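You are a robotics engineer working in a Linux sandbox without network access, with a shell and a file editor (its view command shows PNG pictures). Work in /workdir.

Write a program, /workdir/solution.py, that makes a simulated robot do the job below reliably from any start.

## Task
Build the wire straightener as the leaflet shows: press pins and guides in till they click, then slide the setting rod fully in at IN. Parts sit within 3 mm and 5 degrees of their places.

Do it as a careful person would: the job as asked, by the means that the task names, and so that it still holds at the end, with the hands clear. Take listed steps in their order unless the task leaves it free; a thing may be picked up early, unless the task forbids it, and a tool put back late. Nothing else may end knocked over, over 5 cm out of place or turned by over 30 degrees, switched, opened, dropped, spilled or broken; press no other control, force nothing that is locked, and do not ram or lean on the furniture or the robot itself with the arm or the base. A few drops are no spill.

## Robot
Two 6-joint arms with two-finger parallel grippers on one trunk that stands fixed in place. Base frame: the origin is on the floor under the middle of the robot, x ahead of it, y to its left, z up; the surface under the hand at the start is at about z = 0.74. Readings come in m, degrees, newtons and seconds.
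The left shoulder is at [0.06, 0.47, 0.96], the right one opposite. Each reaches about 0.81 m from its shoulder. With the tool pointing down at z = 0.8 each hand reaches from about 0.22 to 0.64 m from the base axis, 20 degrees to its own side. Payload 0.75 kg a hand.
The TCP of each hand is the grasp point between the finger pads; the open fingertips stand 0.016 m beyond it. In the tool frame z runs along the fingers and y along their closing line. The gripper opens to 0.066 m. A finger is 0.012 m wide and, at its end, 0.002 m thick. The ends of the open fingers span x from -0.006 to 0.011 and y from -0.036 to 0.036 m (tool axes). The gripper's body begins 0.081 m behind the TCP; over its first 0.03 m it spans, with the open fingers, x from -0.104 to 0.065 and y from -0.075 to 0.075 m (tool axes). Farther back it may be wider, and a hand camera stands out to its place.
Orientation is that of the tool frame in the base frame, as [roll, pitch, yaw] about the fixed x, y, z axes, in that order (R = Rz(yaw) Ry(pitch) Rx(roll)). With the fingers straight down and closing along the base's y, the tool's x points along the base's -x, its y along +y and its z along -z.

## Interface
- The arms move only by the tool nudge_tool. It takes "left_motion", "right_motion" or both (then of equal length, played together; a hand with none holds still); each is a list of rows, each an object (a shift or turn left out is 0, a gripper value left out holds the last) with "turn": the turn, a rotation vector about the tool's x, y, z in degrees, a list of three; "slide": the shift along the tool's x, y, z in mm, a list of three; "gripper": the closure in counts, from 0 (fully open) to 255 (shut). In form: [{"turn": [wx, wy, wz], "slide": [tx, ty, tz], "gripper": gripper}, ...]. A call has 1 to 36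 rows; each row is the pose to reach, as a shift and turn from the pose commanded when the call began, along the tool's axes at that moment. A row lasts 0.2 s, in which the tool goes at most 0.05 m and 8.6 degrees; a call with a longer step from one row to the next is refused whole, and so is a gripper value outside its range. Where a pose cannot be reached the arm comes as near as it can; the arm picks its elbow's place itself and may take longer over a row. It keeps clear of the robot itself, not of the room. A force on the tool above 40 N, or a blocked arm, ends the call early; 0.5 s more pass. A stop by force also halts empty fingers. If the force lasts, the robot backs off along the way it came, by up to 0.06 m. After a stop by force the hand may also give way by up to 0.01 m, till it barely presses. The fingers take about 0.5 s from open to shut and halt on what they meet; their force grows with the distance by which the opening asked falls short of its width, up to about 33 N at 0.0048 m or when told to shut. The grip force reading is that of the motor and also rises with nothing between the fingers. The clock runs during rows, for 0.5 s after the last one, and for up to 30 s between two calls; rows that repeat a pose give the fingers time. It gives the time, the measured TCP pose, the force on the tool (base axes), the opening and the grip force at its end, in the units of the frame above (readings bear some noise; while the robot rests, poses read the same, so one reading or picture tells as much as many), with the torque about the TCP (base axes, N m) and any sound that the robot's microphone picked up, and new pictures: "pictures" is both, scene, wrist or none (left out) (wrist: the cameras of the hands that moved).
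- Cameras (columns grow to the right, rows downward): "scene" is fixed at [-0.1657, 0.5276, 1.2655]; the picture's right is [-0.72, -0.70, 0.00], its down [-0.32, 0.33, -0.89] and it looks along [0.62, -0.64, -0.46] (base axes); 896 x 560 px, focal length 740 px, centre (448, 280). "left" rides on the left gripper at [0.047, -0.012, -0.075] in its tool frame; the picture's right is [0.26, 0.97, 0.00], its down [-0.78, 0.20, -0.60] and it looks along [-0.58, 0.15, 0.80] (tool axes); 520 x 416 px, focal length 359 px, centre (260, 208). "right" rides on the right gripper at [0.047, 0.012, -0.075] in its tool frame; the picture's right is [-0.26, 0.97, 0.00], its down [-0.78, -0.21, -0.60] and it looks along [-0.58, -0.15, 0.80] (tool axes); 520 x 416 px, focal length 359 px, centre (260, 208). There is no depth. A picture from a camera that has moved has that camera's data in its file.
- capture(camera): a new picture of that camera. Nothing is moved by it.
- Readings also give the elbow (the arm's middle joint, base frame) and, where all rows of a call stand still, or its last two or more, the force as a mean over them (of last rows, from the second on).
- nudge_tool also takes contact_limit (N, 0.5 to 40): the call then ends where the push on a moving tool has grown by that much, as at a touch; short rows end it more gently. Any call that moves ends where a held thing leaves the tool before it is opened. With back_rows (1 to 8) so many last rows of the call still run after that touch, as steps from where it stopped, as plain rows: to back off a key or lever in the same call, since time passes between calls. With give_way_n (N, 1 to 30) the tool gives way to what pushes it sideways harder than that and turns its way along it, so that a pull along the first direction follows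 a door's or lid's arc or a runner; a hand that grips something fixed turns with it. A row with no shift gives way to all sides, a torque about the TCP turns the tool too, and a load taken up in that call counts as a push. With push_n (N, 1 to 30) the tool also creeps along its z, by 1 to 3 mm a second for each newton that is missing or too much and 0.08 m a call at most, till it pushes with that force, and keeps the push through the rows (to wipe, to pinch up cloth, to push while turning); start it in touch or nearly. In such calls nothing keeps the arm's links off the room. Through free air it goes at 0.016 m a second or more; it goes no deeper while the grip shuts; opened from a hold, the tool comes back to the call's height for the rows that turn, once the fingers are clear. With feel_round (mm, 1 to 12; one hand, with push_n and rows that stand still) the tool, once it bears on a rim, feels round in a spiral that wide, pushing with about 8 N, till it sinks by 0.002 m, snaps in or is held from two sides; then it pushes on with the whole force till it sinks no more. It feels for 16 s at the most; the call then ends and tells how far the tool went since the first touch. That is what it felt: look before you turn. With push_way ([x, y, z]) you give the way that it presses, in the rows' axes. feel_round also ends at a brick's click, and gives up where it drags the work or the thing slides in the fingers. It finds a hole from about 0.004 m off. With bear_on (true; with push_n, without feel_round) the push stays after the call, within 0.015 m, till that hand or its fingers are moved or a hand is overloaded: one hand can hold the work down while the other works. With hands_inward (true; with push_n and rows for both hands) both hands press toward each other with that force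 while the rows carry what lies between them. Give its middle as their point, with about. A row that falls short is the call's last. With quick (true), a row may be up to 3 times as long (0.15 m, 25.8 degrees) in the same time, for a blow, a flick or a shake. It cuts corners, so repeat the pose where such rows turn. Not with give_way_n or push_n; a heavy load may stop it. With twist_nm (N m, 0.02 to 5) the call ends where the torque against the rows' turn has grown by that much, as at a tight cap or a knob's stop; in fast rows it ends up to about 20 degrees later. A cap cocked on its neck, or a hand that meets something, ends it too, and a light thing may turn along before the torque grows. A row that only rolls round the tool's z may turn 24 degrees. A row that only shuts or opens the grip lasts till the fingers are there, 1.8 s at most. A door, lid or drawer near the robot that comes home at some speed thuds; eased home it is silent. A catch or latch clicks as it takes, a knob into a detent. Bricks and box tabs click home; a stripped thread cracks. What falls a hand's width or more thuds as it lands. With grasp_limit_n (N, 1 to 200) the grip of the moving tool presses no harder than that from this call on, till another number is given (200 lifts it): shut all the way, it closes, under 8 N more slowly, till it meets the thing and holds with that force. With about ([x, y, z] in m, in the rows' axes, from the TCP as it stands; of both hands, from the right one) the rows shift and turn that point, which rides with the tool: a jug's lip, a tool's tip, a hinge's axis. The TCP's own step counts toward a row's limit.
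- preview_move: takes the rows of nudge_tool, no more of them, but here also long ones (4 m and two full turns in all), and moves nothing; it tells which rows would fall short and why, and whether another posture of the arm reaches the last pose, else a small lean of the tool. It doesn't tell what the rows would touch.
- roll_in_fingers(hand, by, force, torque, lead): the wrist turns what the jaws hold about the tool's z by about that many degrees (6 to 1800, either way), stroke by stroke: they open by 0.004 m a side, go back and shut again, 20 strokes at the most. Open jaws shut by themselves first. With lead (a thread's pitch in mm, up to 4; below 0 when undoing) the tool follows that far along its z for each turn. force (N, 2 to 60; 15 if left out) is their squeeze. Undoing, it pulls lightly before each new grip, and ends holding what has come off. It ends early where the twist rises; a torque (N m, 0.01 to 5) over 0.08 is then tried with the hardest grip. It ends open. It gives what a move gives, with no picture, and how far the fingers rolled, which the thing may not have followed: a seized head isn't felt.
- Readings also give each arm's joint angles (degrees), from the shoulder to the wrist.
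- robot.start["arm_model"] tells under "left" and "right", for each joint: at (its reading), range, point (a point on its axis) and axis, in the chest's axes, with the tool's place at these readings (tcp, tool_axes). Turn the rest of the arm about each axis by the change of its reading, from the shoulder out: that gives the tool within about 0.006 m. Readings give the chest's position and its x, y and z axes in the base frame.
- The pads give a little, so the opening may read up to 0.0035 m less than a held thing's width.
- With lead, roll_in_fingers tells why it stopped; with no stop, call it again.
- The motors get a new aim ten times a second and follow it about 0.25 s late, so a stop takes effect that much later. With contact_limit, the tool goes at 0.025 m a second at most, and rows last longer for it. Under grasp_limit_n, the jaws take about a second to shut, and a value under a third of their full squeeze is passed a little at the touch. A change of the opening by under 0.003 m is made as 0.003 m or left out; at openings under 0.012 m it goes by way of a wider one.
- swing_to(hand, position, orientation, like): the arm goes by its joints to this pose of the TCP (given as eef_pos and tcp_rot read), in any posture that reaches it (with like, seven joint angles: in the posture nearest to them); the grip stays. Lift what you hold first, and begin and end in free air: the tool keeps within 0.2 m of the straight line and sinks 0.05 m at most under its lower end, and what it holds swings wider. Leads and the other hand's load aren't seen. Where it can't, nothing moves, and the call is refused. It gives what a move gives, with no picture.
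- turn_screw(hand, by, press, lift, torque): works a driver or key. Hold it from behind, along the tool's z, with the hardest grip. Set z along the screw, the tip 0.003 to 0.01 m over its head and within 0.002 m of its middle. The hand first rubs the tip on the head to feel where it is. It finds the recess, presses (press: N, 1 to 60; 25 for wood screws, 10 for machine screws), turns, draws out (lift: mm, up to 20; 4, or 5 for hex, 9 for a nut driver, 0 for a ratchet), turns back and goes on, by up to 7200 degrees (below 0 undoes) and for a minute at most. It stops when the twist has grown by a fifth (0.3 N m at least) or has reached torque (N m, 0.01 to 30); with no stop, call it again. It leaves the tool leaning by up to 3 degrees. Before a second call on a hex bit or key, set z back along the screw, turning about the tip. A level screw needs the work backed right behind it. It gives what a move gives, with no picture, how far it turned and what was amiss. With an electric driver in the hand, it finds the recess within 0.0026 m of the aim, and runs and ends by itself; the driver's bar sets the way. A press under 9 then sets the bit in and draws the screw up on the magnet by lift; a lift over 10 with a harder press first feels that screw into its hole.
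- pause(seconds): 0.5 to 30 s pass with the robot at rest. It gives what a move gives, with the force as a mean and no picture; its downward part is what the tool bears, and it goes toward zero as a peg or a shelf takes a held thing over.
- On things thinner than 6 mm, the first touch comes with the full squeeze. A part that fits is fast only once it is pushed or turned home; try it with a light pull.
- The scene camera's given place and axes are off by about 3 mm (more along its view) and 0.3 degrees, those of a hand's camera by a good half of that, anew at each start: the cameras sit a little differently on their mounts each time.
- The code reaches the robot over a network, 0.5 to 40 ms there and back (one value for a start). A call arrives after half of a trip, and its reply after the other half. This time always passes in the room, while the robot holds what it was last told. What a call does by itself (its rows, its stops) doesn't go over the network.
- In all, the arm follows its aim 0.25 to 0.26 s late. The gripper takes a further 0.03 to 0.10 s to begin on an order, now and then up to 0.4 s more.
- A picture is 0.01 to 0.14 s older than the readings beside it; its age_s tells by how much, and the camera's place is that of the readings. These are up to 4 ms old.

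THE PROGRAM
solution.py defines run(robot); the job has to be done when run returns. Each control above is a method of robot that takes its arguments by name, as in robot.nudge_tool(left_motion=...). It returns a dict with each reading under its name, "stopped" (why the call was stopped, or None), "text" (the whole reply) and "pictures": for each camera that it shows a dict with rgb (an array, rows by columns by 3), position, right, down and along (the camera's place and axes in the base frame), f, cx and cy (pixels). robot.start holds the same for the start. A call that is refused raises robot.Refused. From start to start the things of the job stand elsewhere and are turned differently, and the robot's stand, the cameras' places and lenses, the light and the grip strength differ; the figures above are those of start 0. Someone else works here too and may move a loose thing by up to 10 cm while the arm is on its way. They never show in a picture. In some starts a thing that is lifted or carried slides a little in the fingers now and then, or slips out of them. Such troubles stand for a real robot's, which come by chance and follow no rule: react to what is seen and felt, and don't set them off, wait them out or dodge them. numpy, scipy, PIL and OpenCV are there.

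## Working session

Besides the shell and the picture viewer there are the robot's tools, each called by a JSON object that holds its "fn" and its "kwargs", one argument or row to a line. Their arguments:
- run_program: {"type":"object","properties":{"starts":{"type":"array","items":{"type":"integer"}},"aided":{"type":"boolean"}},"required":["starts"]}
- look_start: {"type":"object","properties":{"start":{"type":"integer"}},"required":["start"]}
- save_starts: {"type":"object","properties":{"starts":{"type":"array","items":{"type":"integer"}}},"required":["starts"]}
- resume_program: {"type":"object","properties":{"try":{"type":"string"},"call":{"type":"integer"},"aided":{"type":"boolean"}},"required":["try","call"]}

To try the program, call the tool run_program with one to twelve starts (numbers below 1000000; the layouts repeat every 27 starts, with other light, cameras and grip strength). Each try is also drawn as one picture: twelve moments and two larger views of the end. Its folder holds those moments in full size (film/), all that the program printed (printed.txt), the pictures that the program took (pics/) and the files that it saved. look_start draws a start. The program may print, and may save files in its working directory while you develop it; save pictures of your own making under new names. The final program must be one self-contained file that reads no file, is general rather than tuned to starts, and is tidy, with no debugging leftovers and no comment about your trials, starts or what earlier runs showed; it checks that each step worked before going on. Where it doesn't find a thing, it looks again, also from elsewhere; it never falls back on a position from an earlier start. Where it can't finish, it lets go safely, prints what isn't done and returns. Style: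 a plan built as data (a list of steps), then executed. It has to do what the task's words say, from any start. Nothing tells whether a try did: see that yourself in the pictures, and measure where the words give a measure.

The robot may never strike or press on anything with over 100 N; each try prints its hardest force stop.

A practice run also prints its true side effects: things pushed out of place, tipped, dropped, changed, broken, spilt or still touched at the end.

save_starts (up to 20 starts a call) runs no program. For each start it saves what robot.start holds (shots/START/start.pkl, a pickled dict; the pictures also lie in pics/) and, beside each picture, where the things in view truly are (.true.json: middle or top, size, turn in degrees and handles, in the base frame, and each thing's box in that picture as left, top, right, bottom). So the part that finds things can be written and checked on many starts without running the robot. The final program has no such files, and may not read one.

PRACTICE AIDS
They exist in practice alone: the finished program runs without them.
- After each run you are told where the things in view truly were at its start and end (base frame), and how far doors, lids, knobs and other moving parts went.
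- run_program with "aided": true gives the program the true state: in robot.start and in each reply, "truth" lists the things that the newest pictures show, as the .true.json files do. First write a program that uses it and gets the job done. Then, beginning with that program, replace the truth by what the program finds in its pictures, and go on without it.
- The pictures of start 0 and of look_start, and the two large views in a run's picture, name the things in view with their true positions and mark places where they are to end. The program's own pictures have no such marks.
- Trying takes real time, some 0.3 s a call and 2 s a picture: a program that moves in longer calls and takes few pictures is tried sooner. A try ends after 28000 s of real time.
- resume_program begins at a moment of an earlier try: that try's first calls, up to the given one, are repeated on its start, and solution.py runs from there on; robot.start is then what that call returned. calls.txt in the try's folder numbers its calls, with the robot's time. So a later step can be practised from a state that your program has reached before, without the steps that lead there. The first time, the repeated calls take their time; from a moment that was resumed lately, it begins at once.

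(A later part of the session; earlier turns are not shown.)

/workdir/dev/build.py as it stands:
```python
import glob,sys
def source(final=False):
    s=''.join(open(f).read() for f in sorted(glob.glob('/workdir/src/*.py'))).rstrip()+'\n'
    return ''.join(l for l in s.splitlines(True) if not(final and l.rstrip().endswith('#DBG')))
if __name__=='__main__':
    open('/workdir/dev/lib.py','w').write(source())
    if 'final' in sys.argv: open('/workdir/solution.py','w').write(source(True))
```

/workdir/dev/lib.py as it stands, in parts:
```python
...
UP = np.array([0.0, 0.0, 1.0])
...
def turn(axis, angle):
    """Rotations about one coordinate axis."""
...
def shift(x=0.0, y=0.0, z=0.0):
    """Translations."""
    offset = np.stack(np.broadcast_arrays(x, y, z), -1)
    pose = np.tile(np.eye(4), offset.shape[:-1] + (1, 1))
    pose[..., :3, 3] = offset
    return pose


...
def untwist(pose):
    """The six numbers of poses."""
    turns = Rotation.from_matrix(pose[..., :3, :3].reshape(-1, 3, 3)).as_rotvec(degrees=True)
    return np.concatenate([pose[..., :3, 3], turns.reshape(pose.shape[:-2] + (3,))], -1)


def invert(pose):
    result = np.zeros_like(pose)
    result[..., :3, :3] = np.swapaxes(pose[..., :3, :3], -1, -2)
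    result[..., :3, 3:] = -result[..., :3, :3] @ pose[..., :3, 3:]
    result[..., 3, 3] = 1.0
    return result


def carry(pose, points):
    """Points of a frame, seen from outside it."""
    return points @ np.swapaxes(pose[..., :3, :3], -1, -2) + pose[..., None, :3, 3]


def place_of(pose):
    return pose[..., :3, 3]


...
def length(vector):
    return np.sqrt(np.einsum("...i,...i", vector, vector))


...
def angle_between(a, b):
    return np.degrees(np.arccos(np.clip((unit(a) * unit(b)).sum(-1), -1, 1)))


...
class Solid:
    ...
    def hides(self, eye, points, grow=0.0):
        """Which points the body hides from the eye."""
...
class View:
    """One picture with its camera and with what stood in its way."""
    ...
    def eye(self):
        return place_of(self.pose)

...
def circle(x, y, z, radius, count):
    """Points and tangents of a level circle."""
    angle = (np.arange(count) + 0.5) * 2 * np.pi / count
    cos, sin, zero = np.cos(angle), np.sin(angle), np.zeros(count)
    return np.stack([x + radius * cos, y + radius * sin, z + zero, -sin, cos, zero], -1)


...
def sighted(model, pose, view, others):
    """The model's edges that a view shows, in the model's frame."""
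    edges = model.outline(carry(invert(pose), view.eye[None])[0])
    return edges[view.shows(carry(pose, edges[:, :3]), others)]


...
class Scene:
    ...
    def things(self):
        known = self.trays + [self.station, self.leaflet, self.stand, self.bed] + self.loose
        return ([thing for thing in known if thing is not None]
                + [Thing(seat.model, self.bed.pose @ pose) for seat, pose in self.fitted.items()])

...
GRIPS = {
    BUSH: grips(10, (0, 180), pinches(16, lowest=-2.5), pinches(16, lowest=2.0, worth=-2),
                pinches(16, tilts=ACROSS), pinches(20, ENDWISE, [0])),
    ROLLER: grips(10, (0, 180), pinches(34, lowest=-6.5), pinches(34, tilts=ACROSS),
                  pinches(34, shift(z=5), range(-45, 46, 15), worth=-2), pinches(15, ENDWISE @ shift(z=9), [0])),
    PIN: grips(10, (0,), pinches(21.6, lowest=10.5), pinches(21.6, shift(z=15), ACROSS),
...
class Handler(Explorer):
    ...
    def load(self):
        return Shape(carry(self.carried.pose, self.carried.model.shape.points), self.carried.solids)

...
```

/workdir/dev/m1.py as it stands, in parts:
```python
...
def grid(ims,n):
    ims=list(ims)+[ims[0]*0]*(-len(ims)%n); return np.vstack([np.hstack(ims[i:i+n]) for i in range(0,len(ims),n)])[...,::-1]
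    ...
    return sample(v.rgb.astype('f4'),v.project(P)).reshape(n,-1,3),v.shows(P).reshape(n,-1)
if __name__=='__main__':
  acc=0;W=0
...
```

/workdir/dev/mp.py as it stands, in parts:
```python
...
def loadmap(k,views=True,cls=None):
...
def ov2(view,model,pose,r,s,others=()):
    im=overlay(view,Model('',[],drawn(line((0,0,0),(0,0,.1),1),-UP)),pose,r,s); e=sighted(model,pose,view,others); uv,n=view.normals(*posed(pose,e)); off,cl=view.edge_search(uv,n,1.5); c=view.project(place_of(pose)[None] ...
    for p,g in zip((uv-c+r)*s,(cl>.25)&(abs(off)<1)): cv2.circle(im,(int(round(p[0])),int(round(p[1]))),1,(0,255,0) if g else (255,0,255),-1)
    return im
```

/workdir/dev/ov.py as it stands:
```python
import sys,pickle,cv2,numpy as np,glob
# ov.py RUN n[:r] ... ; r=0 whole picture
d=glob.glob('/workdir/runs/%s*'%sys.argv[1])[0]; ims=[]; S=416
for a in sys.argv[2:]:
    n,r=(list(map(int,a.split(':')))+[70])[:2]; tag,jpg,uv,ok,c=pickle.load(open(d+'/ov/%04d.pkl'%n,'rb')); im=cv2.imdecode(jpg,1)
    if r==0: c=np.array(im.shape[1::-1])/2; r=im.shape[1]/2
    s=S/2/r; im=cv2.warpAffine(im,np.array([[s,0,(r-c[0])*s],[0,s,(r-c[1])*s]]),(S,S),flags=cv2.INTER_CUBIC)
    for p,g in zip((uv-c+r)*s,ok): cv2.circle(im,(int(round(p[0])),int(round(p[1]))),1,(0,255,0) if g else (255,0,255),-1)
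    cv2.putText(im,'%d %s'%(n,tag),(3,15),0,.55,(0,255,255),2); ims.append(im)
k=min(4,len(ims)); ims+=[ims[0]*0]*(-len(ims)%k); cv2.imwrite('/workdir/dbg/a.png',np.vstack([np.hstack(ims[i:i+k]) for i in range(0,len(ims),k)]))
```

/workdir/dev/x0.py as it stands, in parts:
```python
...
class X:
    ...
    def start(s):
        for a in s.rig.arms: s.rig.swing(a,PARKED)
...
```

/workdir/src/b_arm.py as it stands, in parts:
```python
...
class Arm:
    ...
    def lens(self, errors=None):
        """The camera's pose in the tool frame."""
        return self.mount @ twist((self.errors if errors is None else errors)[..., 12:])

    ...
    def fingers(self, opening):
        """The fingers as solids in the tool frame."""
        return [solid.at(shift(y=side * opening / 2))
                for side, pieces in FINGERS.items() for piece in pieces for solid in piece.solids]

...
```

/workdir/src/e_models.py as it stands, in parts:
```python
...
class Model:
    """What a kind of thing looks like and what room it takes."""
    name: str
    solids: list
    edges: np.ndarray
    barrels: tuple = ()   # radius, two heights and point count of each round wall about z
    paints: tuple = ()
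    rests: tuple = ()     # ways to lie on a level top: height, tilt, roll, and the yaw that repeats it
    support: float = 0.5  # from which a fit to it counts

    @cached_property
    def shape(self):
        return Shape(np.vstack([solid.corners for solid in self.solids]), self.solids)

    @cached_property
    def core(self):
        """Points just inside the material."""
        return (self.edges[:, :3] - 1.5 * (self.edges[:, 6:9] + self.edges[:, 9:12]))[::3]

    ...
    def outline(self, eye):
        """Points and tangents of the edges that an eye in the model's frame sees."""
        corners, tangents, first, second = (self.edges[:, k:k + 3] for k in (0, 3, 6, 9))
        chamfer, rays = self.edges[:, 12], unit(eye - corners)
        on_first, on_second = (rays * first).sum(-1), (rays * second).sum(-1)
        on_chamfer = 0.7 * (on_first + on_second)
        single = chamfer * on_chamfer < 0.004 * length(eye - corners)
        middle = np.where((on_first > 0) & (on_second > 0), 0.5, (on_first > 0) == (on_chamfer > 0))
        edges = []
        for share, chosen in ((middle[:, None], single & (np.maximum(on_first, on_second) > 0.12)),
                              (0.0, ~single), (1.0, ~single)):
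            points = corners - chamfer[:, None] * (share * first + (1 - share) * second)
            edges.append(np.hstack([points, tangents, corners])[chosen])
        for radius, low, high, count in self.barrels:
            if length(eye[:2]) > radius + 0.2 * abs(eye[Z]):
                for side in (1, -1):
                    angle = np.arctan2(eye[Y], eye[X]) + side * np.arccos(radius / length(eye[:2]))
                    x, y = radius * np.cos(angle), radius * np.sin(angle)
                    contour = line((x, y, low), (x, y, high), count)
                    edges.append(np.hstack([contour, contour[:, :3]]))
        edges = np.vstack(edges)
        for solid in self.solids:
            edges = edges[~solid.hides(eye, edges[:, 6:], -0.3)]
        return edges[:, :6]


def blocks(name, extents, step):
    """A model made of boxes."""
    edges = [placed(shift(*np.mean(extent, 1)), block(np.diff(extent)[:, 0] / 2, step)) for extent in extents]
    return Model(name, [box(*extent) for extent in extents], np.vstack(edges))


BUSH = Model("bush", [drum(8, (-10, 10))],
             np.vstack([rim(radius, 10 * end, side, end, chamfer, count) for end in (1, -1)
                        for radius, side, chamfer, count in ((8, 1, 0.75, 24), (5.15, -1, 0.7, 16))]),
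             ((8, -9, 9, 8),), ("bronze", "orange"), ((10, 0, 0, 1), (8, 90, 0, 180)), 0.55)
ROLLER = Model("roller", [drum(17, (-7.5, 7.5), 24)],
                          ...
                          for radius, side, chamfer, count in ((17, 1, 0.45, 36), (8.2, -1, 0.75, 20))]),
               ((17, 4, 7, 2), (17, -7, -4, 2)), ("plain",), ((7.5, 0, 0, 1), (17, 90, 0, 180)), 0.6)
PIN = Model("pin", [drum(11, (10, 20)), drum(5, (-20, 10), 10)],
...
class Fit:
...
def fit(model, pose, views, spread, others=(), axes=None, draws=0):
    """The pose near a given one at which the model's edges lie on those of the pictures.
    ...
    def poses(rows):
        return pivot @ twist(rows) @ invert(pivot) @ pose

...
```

```bash
cd /workdir; cat > dev/lg.sh <<'E'
#!/bin/bash
# lg.sh RUN [pattern]
grep -E "${2:-MOVE|LANDED|SEEN|CHECK|down|DONE|SETBACK|MISSING|STOPPED|heard|BEFORE|BEAR|FAILED|Error}" /workdir/runs/$1/log.txt | grep -v "STOPPED stopped in row 2" | sed -E 's/(left|right)_(ft_force|ft_torque|gripper_width|finger_force)[^|]*\|//g; s/; the commanded pose is now the measured one//; s/the (left|right) tool went since the first touch/went/; s/stopped in row . \((left|right) hand\)//; s/..feel_round.: 3.0.//; s/\[ +/[/g; s/  +/ /g' | cut -c1-170
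E
chmod +x dev/lg.sh; dev/lg.sh 016_start13; dev/lg.sh 016_start9; tail -12 runs/016_start6/log.txt; tail -5 runs/016_start9/log.txt; grep -B12 "no free way" runs/016_start20/log.txt | head -16
```

```text
MOVE bush [50. 17.2] right [279.9 -76. 750. ] final worth 19.4 tilt 15
 BEFORE bush 1 [0.7 -0.6 -2.9] tilt 16 t 112.4
 LANDED [0.7 -0.6 -2.9]
 SEEN [0.4 -0.5 -3. ]
 CHECK bush [0.2 0. 0.3 0.1 0.2 -0. ] 0.80 56
DONE bush 0.29 0
MOVE bush [0. 17.2] right [262.7 113.3 750.1] final worth 18.9 tilt 25
 BEFORE bush 0 [0.1 -0.1 2. ] tilt 25 t 136.5
 BEAR 8.00 time_s: 154.0|right_mean force: [0.46, 0.62, 9.71]|went: [-0.0005, -0.0004, -0.0027]
 LANDED [0.6 0.7 -7. ]
 SEEN [2.8 2.1 -5.6]
 CHECK bush [-0.1 0.2 -0.1 -0.2 -0.3 -0. ] 0.72 67
DONE bush -0.09 0
MOVE roller [50. 17.2] left [562.3 272.5 756.4] final worth 16.6 tilt 50
 BEFORE roller 1 [-1.3 1.4 -5.6] tilt 38 t 186.4
 BEAR 8.00 time_s: 204.6|left_mean force: [-0.07, -0.25, 9.33]|went: [-0.0007, 0.0017, 0.0]
 LANDED [-0.7 1.3 -16.1]
 SEEN [0.7 -0.1 -15.8]
 CHECK roller [-0. -0.1 -0. 1.2 -0.8 -0. ] 0.83 75
DONE roller -0.04 0
MOVE roller [0. 17.2] left [615.6 243.5 747.1] final worth 14.7 tilt 31
 BEFORE roller 0 [0.5 -1.1 5.4] tilt 31 t 227.6
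 BEAR 8.00 time_s: 246.2|left_mean force: [-1.88, -0.99, 9.3]|went: [0.0007, 0.0005, -0.0004]
 LANDED [1.8 -1.5 -16.7]
 SEEN [0.8 -0.3 -16. ]
 CHECK roller [0.1 -0.1 1.2 0.1 -0.3 0. ] 0.12 56
DONE roller None 0
MISSING [510.8 5.6 769.5]
MOVE roller [0. 17.2] left [267.9 32.9 747.1] final worth 14.7 tilt 31
 BEFORE roller 1 [-0.9 1.3 -4. ] tilt 31 t 284.7
 BEAR 8.00 time_s: 302.9|left_mean force: [-0.39, 0.29, 9.48]|went: [0.0035, -0.0009, -0.0002]
 LANDED [4. -2.4 -16.5]
 SEEN [3.4 -2. -16.1]
 CHECK roller [0.6 0.8 1.3 0.2 -0.4 0. ] 0.68 85
DONE roller 1.33 0
MOVE pin [50. 17.2] right [453.1 -156.7 763.7] final worth 19.4 tilt 16
SETBACK the bed is not where it was
FAILED the bed is not where it was
MOVE bush [50. 17.2] right [317.3 -41.2 749.8] final worth 18.8 tilt 30
 BEFORE bush 1 [-1.1 -0.9 -2.7] tilt 36 t 108.6
 LANDED [-1.1 -0.9 -2.7]
 SEEN [-1.6 -0.7 -3.5]
 CHECK bush [0. -0.2 -0.5 0.3 0.6 -0. ] 0.66 69
DONE bush -0.46 0
MOVE bush [0. 17.2] left [534.6 284. 749.7] final worth 17.9 tilt 40
 BEFORE bush 0 [0. -0.8 4.6] tilt 43 t 136.1
 BEAR 8.00 time_s: 148.5|left_mean force: [0.9, -1.1, 9.72]|went: [0.0005, -0.0002, -0.0029]|: it sank and bears again, or is held from two sides
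 LANDED [2.1 -0.9 -7.1]
 SEEN [2.5 -1.2 -3.8]
 CHECK bush [0.2 0.1 -0.1 0.2 0.1 0. ] 0.72 65
DONE bush -0.10 0
MOVE roller [50. 17.2] right [331.4 93.1 747.1] final worth 14.5 tilt 30
 BEFORE roller 1 [-1.3 0.2 -1.2] tilt 26 t 179.4
 BEAR 8.00 time_s: 197.9|right_mean force: [0.02, -0.22, 9.78]|went: [0.0011, 0.0003, -0.0004]
 LANDED [0.6 0.7 -16.4]
 SEEN [0.9 0.5 -16.3]
 CHECK roller [-0.1 0.2 -0. 1.1 0.7 -0. ] 0.86 78
DONE roller -0.02 0
MOVE roller [0. 17.2] left [342.6 193.9 763.4] final worth 14.1 tilt 40
 BEFORE roller 0 [0.4 -0.9 2.2] tilt 41 t 223.6
 BEAR 8.00 time_s: 242.1|left_mean force: [0.6, -1.72, 9.28]|went: [-0.0046, 0.0047, -0.0004]
 LANDED [-2.7 3. -16.4]
 SEEN [0.6 -0.7 -16.1]
SETBACK the arm cannot reach there
FAILED the arm cannot reach there
    settle [-2.5 -2.   1.1]
    settle [0.5 0.4 1. ]
  gripped 32.9 of 34.0 from 50.0 [0.5 0.4 1. ]
  gauge [ 1.  -0.4  0.8  0.5  1.6  0.1] 0.68 68
      #22 c83
  gauge [-0.1 -0.1 -0.   0.2 -0.2  0.1] 0.67 70
      #23 c84
  bed [-1.2  0.7  1.3 -0.1  0.3 -0.5] 0.43 141
      #24 c84
SETBACK the bed is not where it was
FAILED the bed is not where it was
END cpu 23 sim 184 calls 84
      #38 c97
  SEEN [  0.6  -0.7 -16.1]
SETBACK the arm cannot reach there
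FAILED the arm cannot reach there
END cpu 22 sim 245 calls 99
    press 5 [1.2 1.1 0.4] [-0.6, -0.2, 6.6] 0
    press 9 [0.2 0.4 0.5] [-8.3, -4.6, 8.7] 0
    press 13 [0.1 0.5 0.2] [-3.1, -1.9, 12.2] 0
    press 17 [-1.3 -0.2 -5.6] [-1.4, -0.3, 12.6] 0
      [heard: snap]
    press 21 [-0.6 -0.1 -9.8] [7.3, 3.4, 18.3] 1
  bed [-0.1 -0.1  0.2  0.3 -0.2  0.1] 0.81 104
      #59 c170
  CHECK pin [ 0.5 -0.2 -1.6  0.8  0.7  0.1] 0.66 50
      #60 c170
DONE pin -1.64 1
MOVE pin [ 0.  17.2] right [ 327.4 -225.6  748.1] final worth 19.0 tilt 54
SETBACK no free way for the right arm
FAILED no free way for the right arm
```

```bash
cd /workdir; export OMP_NUM_THREADS=1; grep -n "#" runs/016_start13/log.txt | tail -3; grep -B3 -A2 "0.12 56" runs/016_start13/log.txt; tail -8 runs/016_start13/log.txt; tail -5 runs/016_start9/calls.txt | cut -c1-300; grep -E "gauge|bed |#" runs/016_start7/log.txt | paste - - | cut -c1-100 | tail -22;  python dev/ov.py 016_start6 24:0 20:0 19:110 18:110; cp dbg/a.png dbg/b.png; python dev/ov.py 016_start7 4:0 5:70 8:70 24:70; python -c "
import cv2,numpy as np; cv2.imwrite('dbg/a.png',np.vstack([cv2.imread('dbg/b.png'),cv2.imread('dbg/a.png')]))"
```

```text
227:      #54 c147
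229:      #55 c148
231:      #56 c148
  SEEN [  0.8  -0.3 -16. ]
  bed [-1.9 -1.5 -0.2  0.  -0.1 -0.1] 0.52 52
      #39 c111
  CHECK roller [ 0.1 -0.1  1.2  0.1 -0.3  0. ] 0.12 56
      #40 c111
DONE roller None 0
      #54 c147
  gauge [ 0.2  0.1 -0.5  0.1  1.3  0. ] 0.81 31
      #55 c148
  bed [-1.5 -0.6 -1.1 -0.5  0.4 -0.4] 0.45 228
      #56 c148
SETBACK the bed is not where it was
FAILED the bed is not where it was
END cpu 29 sim 333 calls 148
103 223.6 s nudge_tool
104 242.1 s nudge_tool
105 242.1 s capture
106 243.3 s nudge_tool
107 244.6 s nudge_tool
MAP missing [0, 0, 0, 0, 0] bed [548.4 141.1 762. ] -89.31	      #1 c27
  gauge [ 0.6 -0.2 -1.1  0.1 -0.6  0. ] 0.67 67	      #2 c33
  gauge [-1.  -0.2 -0.6  0.3 -9.7  0.2] 0.63 62	      #3 c34
  bed [-0.2  0.1 -0.   0.1 -0.   0.1] 0.82 59	      #4 c34
  gauge [ 0.   0.2 -1.7 -0.7 -4.8 -0.5] 0.64 63	      #5 c35
  bed [-0.2  0.3  0.3 -0.1  0.2 -0.1] 0.87 50	      #6 c35
  gauge [ 0.1  0.1 -0.6 -0.1 -1.8 -0.1] 0.65 64	      #7 c46
  bed [-0.   0.7  0.  -0.2  0.3 -0.1] 0.86 48	      #8 c46
  gauge [-0.1  0.1  0.1 -0.2 -0.8 -0.1] 0.61 66	      #9 c49
  bed [-0.5  0.3  0.2 -0.1  0.  -0. ] 0.86 44	      #10 c49
  gauge [ 0.2  0.1  0.5 -0.1  2.8 -0.1] 0.65 66	      #11 c56
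  bed [-0.1  0.5 -0.3 -0.2  0.1 -0. ] 0.88 45	      #12 c56
  gauge [ 0.  -0.1 -0.4 -0.1 -1.2 -0.1] 0.63 65	      #13 c59
  bed [-0.1  0.2 -0.  -0.1  0.2 -0.1] 0.87 44	      #14 c59
  gauge [0.2 0.  0.5 0.1 1.5 0.1] 0.65 63	      #15 c67
  bed [-0.   0.7 -0.2 -0.2  0.1 -0.1] 0.91 44	      #16 c67Traceback (most recent call last):
  File "/workdir/dev/ov.py", line 5, in <module>
    n,r=(list(map(int,a.split(':')))+[70])[:2]; tag,jpg,uv,ok,c=pickle.load(open(d+'/ov/%04d.pkl'%n,'rb')); im=cv2.imdecode(jpg,1)
                                                                            ~~~~^^^^^^^^^^^^^^^^^^^^^^^^^
FileNotFoundError: [Errno 2] No such file or directory: '/workdir/runs/016_start7/ov/0024.pkl'
```

View /workdir/dbg/a.png

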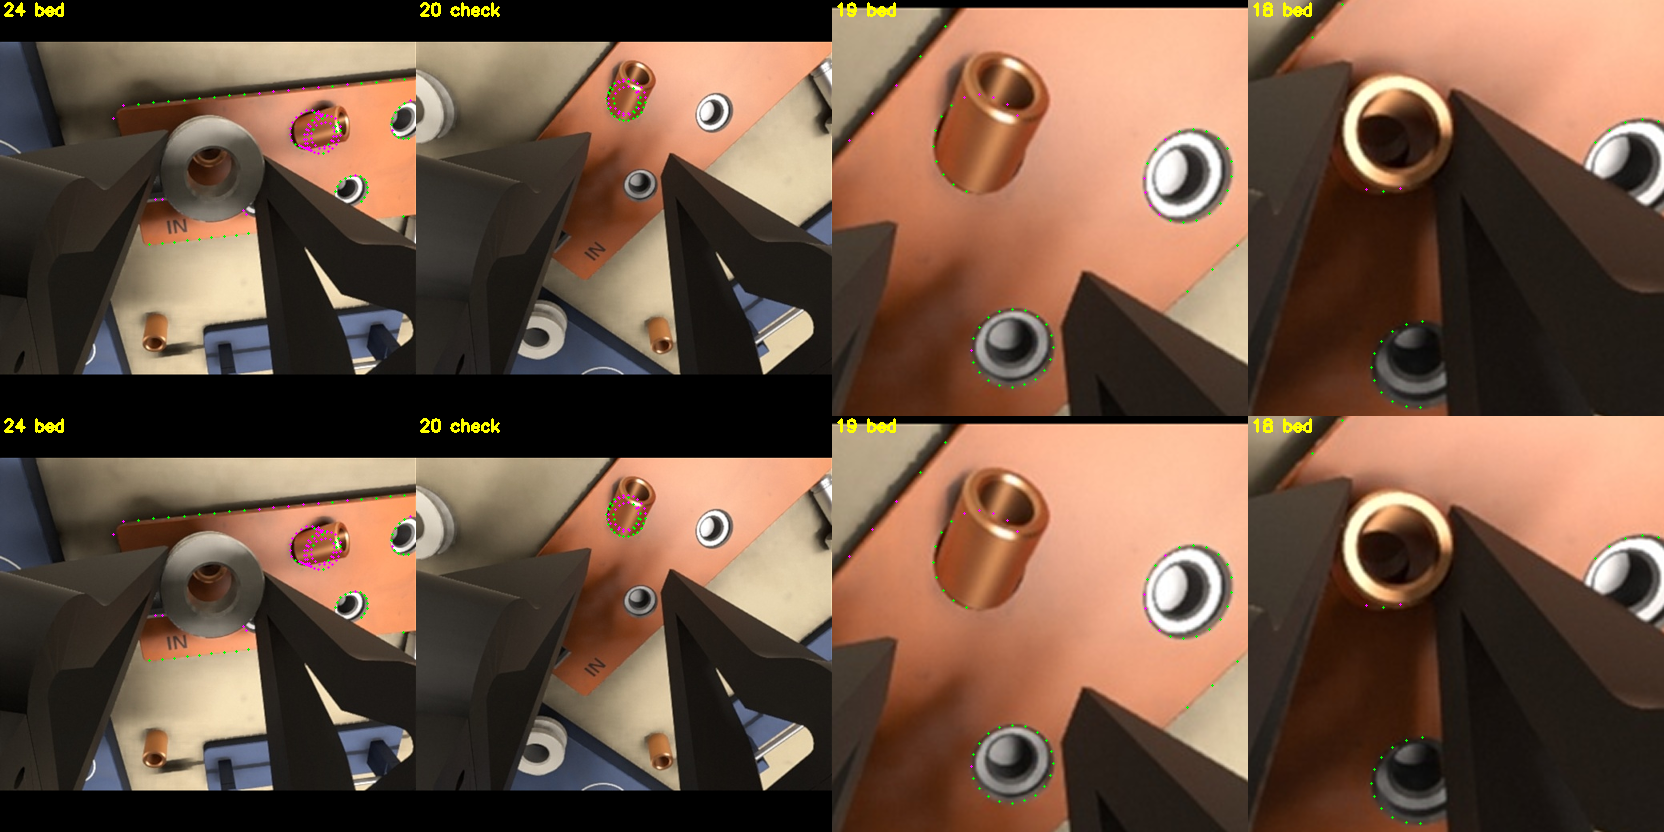

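```bash
cd /workdir; export OMP_NUM_THREADS=1; python dev/ov.py 016_start7 2:55 3:55 5:55 7:55 9:55 11:55 15:55 16:130
```

```text
(no output)
```

View /workdir/dbg/a.png

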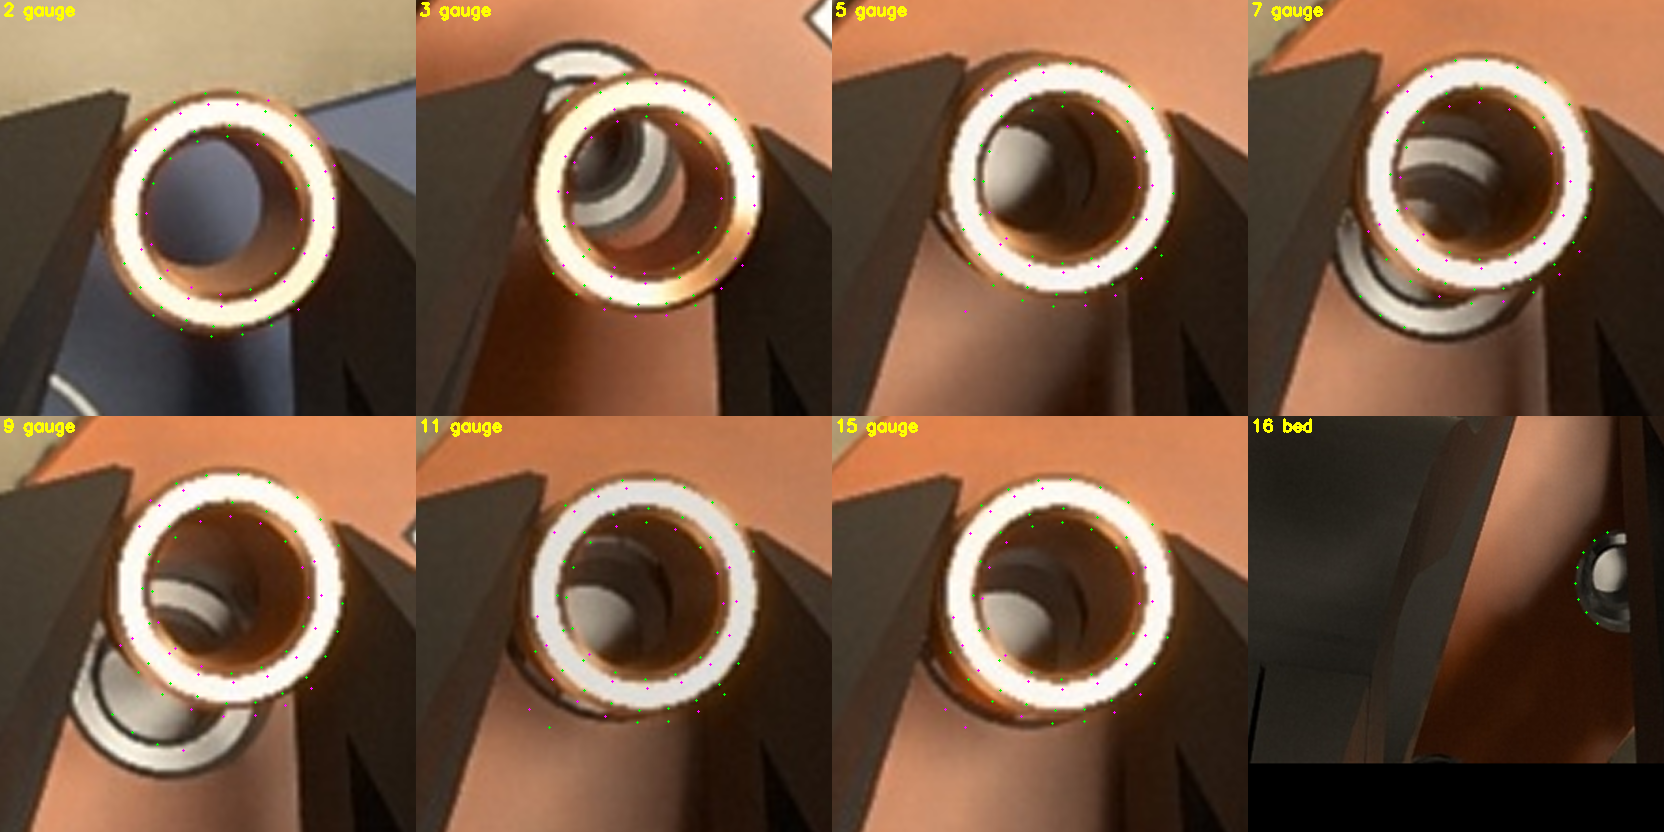

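```bash
cd /workdir/dev; export OMP_NUM_THREADS=1 OPENBLAS_NUM_THREADS=1; cat > top.py <<'E'
from mp import *
def top(sc,tag,extra=(),S=.72):
    im=np.full((int(620*S),int(760*S),3),255,np.uint8); y0=sc.middle[1]
    f=lambda p:np.stack([(y0+380-p[...,1])*S,(800-p[...,0])*S],-1).astype(np.int32)
    for t in sc.things()+list(extra):
        col={'bed':(0,120,255),'tray':(200,100,0),'stand':(200,100,0),'guide':(0,180,180),'rod':(0,0,255),'station':(180,180,180)}.get(t.model.name,(90,90,90))
        for s in t.solids: cv2.polylines(im,[cv2.convexHull(f(s.corners))],True,col,1)
    cv2.circle(im,tuple(map(int,f(carry(sc.bed.pose,np.array([[-90.,0,0]]))[0]))),4,(0,0,255),-1)
    for x in (300,500,700): cv2.putText(im,str(x),(0,int((800-x)*S)),0,.4,(0,0,0))
    cv2.putText(im,'%s y0=%.0f'%(tag,y0),(3,15),0,.6,(0,0,0),2); return im
def sheet(ims,k=3):
    ims=ims+[ims[0]*0]*(-len(ims)%k); cv2.imwrite('/workdir/dbg/a.png',np.vstack([np.hstack(ims[i:i+k]) for i in range(0,len(ims),k)]))
if __name__=='__main__':
    import sys
    sheet([top(loadmap(int(k),False)[0].scene,k) for k in sys.argv[1:]])
E
python top.py 0 1 4 5 8 10; cat m1.py | head -20
```

```text
from ds import *
from collections import defaultdict
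def tpose(o):
    c=np.array(o['centre'])*1000
    if 'bed' in o['name']: return flat_pose(c[0],c[1],BED_TOP,o['yaw'])
    return flat_pose(*c,0)
def overlay(view,model,pose,r=40,s=4,others=()):
    e=sighted(model,pose,view,others); uv=view.project(carry(pose,e[:,:3])); c=view.project(place_of(pose)[None])[0]
    M=np.array([[s,0,(r-c[0])*s],[0,s,(r-c[1])*s]]); im=cv2.warpAffine(view.rgb,M,(int(2*r*s),)*2,flags=cv2.INTER_CUBIC)
    for p in (uv-c+r)*s: cv2.circle(im,(int(round(p[0])),int(round(p[1]))),1,(0,255,0),-1)
    return im
def grid(ims,n):
    ims=list(ims)+[ims[0]*0]*(-len(ims)%n); return np.vstack([np.hstack(ims[i:i+n]) for i in range(0,len(ims),n)])[...,::-1]
def rectify(v,pose,xs,ys,s,z=0):
    P=carry(pose,lattice(np.arange(*xs,1/s),np.arange(*ys,1/s),[z])); n=len(np.arange(*xs,1/s))
    return sample(v.rgb.astype('f4'),v.project(P)).reshape(n,-1,3),v.shows(P).reshape(n,-1)
if __name__=='__main__':
  acc=0;W=0
  for s in STARTS:
    rig,c,views,truth=load(s)
```

View /workdir/dbg/a.png

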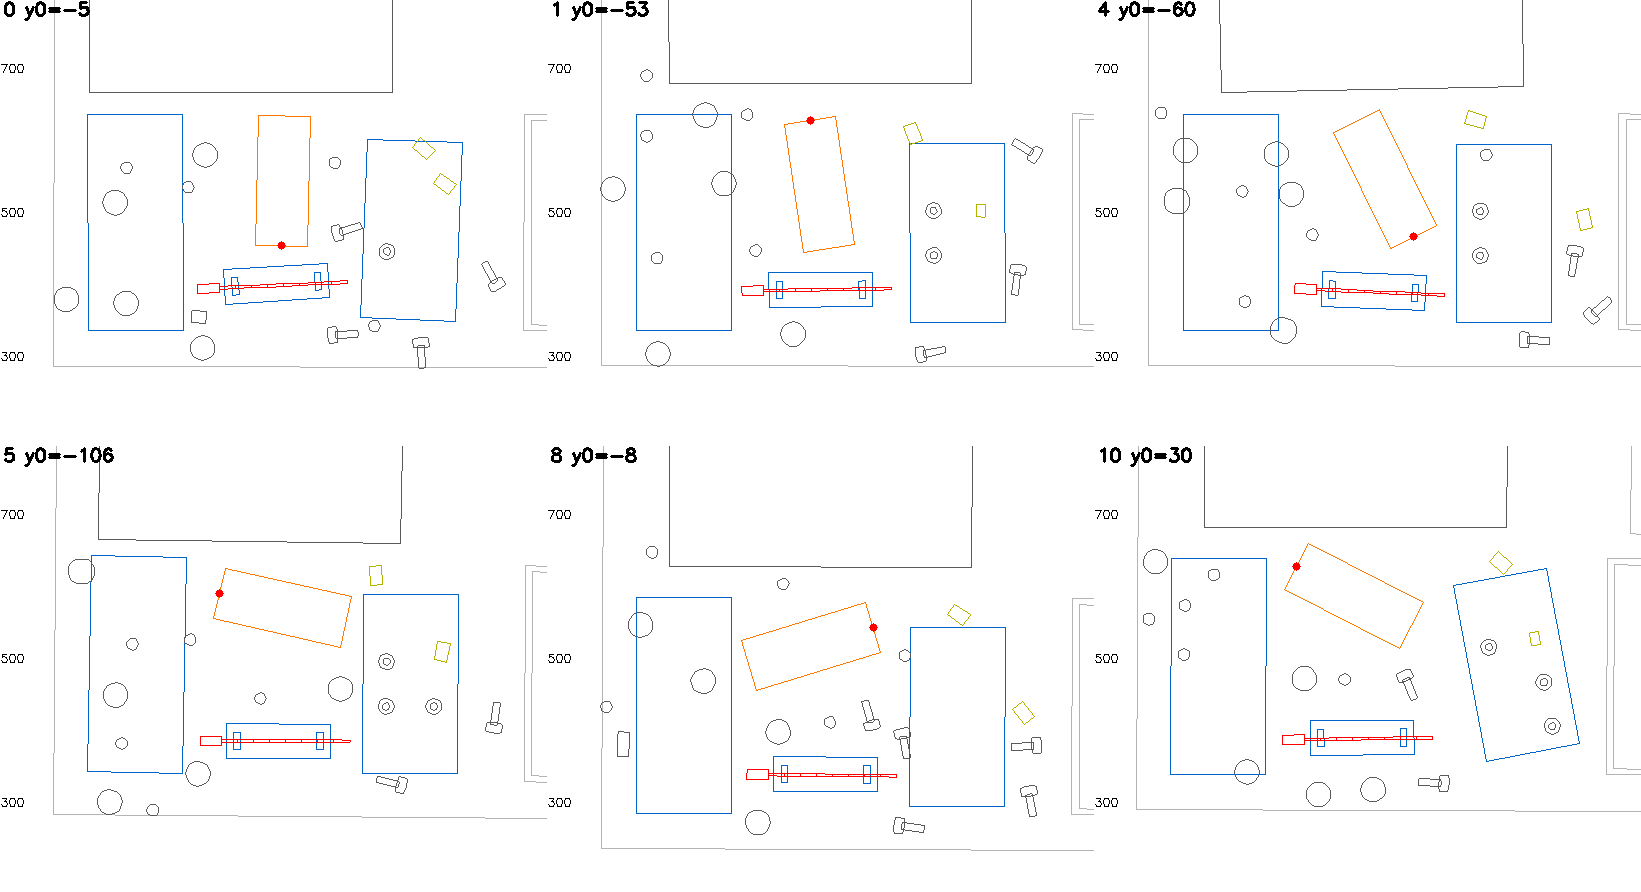

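```bash
cd /workdir; export OMP_NUM_THREADS=1 OPENBLAS_NUM_THREADS=1; python - <<'E'
p='src/e_models.py'; s=open(p).read()
s=s.replace('''    support: float = 0.5  # from which a fit to it counts
''','''    support: float = 0.5  # from which a fit to it counts
    bore: tuple = ()      # radius and half length of a bore along z
''')
s=s.replace('''            edges = edges[~solid.hides(eye, edges[:, 6:], -0.3)]
        return edges[:, :6]
''','''            edges = edges[~solid.hides(eye, edges[:, 6:], -0.3)]
        return np.vstack([edges[:, :6], self.far_rim(eye)]) if self.bore else edges[:, :6]

    def far_rim(self, eye):
        """What the eye sees of the bore's far end by looking through it."""
        radius, half = self.bore
        far = circle(0, 0, -np.sign(eye[Z]) * half, radius, 20)
        near = far[:, :3] + (eye - far[:, :3]) * 2 * half / (abs(eye[Z]) + half)
        return far[length(near[:, :2]) < radius - 0.4]
''')
s=s.replace('''((10, 0, 0, 1), (8, 90, 0, 180)), 0.55)''','''((10, 0, 0, 1), (8, 90, 0, 180)), 0.55, (5.15, 9.3))''')
s=s.replace('''((7.5, 0, 0, 1), (17, 90, 0, 180)), 0.6)''','''((7.5, 0, 0, 1), (17, 90, 0, 180)), 0.6, (8.2, 6.75))''')
open(p,'w').write(s)
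E
python dev/build.py; cd dev; cat > r2.py <<'E'
from mp import *
e,_=loadmap('../runs/016_start7/map.pkl',False); arm=e.arms[0]; arm.opening=14.7; st=e.rig.robot.start['pictures']['left']
T=GRIPS[BUSH]; ims=[]
k=[i for i in range(len(T.poses)) if T.seating[i] and abs(angle_between(T.poses[i,:3,2],-UP)-40)<1 and T.worth[i]==0]
def view(n):
    tag,jpg,uv,ok,c=pickle.load(open('../runs/016_start7/ov/%04d.pkl'%n,'rb')); v=View(dict(st,rgb=cv2.imdecode(jpg,1)[...,::-1]),arm.lens(),arm); v.blockers=arm.fingers(14.7); return v
P=max((fit(BUSH,invert(T.poses[i]),[view(2)],(2,.6,2,.7,4,.7),draws=400) for i in k),key=lambda f:f.merit).pose; P0=P
for n in (2,3,5,7,9,11,13,15):
    v=view(n); f=fit(BUSH,P,[v],(2,.6,2,.7,4,.7),draws=600); P=f.pose; print(n,untwist(P@invert(P0))[3:],place_of(P)-place_of(P0),'%.2f'%f.support,f.count); ims.append(ov2(v,BUSH,P,55,3.5))
cv2.imwrite('../dbg/a.png',grid(ims,4))
E
python r2.py
```

```text
2 [-0.12 -0.32 -0.11] [ 0.21 -0.08 -0.51] 0.62 70
3 [-0.32 -4.39 -0.31] [ 0.22 -0.44 -1.68] 0.53 78
5 [-0.16 -8.31 -0.16] [-0.13 -0.52 -3.14] 0.48 76
7 [-0.39 -0.07 -0.33] [ 0.59 -0.31 -1.04] 0.57 79
9 [-0.5   3.92 -0.4 ] [ 0.65 -0.17  0.71] 0.55 72
11 [-0.4   6.47 -0.3 ] [0.49 0.47 1.42] 0.58 77
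13 [-0.25  8.94 -0.17] [0.74 0.39 1.98] 0.56 78
15 [-0.4   8.51 -0.29] [1.05 0.08 2.25] 0.56 78
```

View /workdir/dbg/a.png

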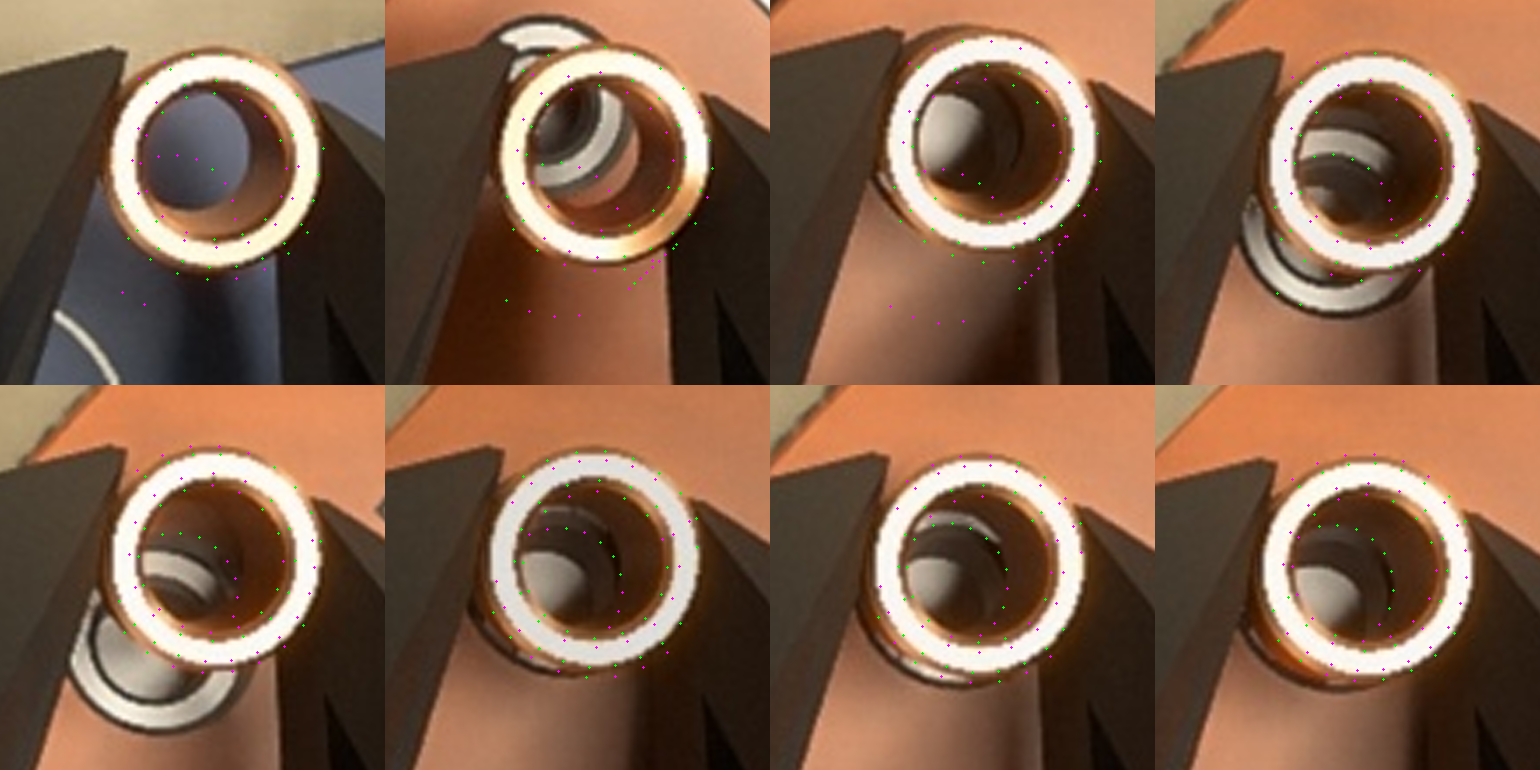

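```bash
cd /workdir/dev; export OMP_NUM_THREADS=1 OPENBLAS_NUM_THREADS=1; cat > r2.py <<'E'
from mp import *
import sys
e,_=loadmap('../runs/016_start7/map.pkl',False); arm=e.arms[0]; arm.opening=14.7; st=e.rig.robot.start['pictures']['left']
T=GRIPS[BUSH]; ims=[]
k=[i for i in range(len(T.poses)) if T.seating[i] and abs(angle_between(T.poses[i,:3,2],-UP)-float(sys.argv[1]))<1 and T.worth[i]==0]
def view(n):
    tag,jpg,uv,ok,c=pickle.load(open('../runs/016_start7/ov/%04d.pkl'%n,'rb')); v=View(dict(st,rgb=cv2.imdecode(jpg,1)[...,::-1]),arm.lens(),arm); v.blockers=arm.fingers(14.7); return v
def sweep(P,v):
    f=fit(BUSH,P,[v],(2,.6,2,.7,3,.7),draws=400); piv=carry(f.pose,sighted(BUSH,f.pose,v,())[:,:3]).mean(0)
    fs=[f]+[fit(BUSH,shift(*piv)@turn(Y,a)@shift(*-piv)@f.pose,[v],(.7,.4,.7,.5,1.5,.5)) for a in (-15,-10,-6,-3,3,6,10,15)]
    print('   ',' '.join('%.2f'%g.support for g in fs)); return max(fs,key=lambda f:f.support)
P=max((sweep(invert(T.poses[i]),view(2)) for i in k),key=lambda f:f.merit).pose; P0=P
for n in (2,3,5,7,9,11,13,15):
    t=time.time(); v=view(n); f=sweep(P,v); P=f.pose; print(n,untwist(P@invert(P0))[3:],place_of(P)-place_of(P0),'%.2f'%f.support,f.count,'%.2fs'%(time.time()-t)); ims.append(ov2(v,BUSH,P,45,4.4))
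cv2.imwrite('../dbg/a.png',grid(ims,4))
E
python r2.py 25
```

```text
    0.67 0.56 0.55 0.58 0.65 0.66 0.56 0.46 0.44
    0.36 0.38 0.35 0.33 0.37 0.35 0.33 0.28 0.19
    0.70 0.47 0.58 0.59 0.67 0.68 0.59 0.48 0.42
2 [0.32 0.09 0.15] [ 0.36 -0.01 -0.74] 0.70 78 0.10s
    0.64 0.50 0.55 0.52 0.62 0.57 0.52 0.54 0.44
3 [-0.36 -0.74 -0.17] [ 0.04 -0.06 -0.35] 0.64 79 0.15s
    0.61 0.46 0.52 0.53 0.54 0.53 0.49 0.46 0.44
5 [-0.02 -1.34 -0.01] [-0.91  0.1   1.63] 0.61 76 0.15s
    0.51 0.54 0.52 0.52 0.53 0.48 0.47 0.52 0.60
7 [-1.   10.03 -0.36] [0.05 0.73 3.38] 0.60 70 0.14s
    0.53 0.48 0.47 0.50 0.48 0.56 0.50 0.51 0.41
9 [-1.2  11.69 -0.38] [0.15 0.77 3.76] 0.56 77 0.15s
    0.54 0.52 0.52 0.52 0.52 0.56 0.53 0.49 0.43
11 [-1.28 12.01 -0.38] [0.13 0.82 3.88] 0.56 74 0.14s
    0.48 0.53 0.50 0.45 0.45 0.49 0.48 0.47 0.48
13 [-1.18 -5.37 -0.54] [-1.62  0.49  2.02] 0.53 78 0.11s
    0.53 0.49 0.49 0.50 0.50 0.50 0.50 0.47 0.43
15 [-1.14 -6.04 -0.53] [-1.67  0.67  1.38] 0.53 78 0.10s
```

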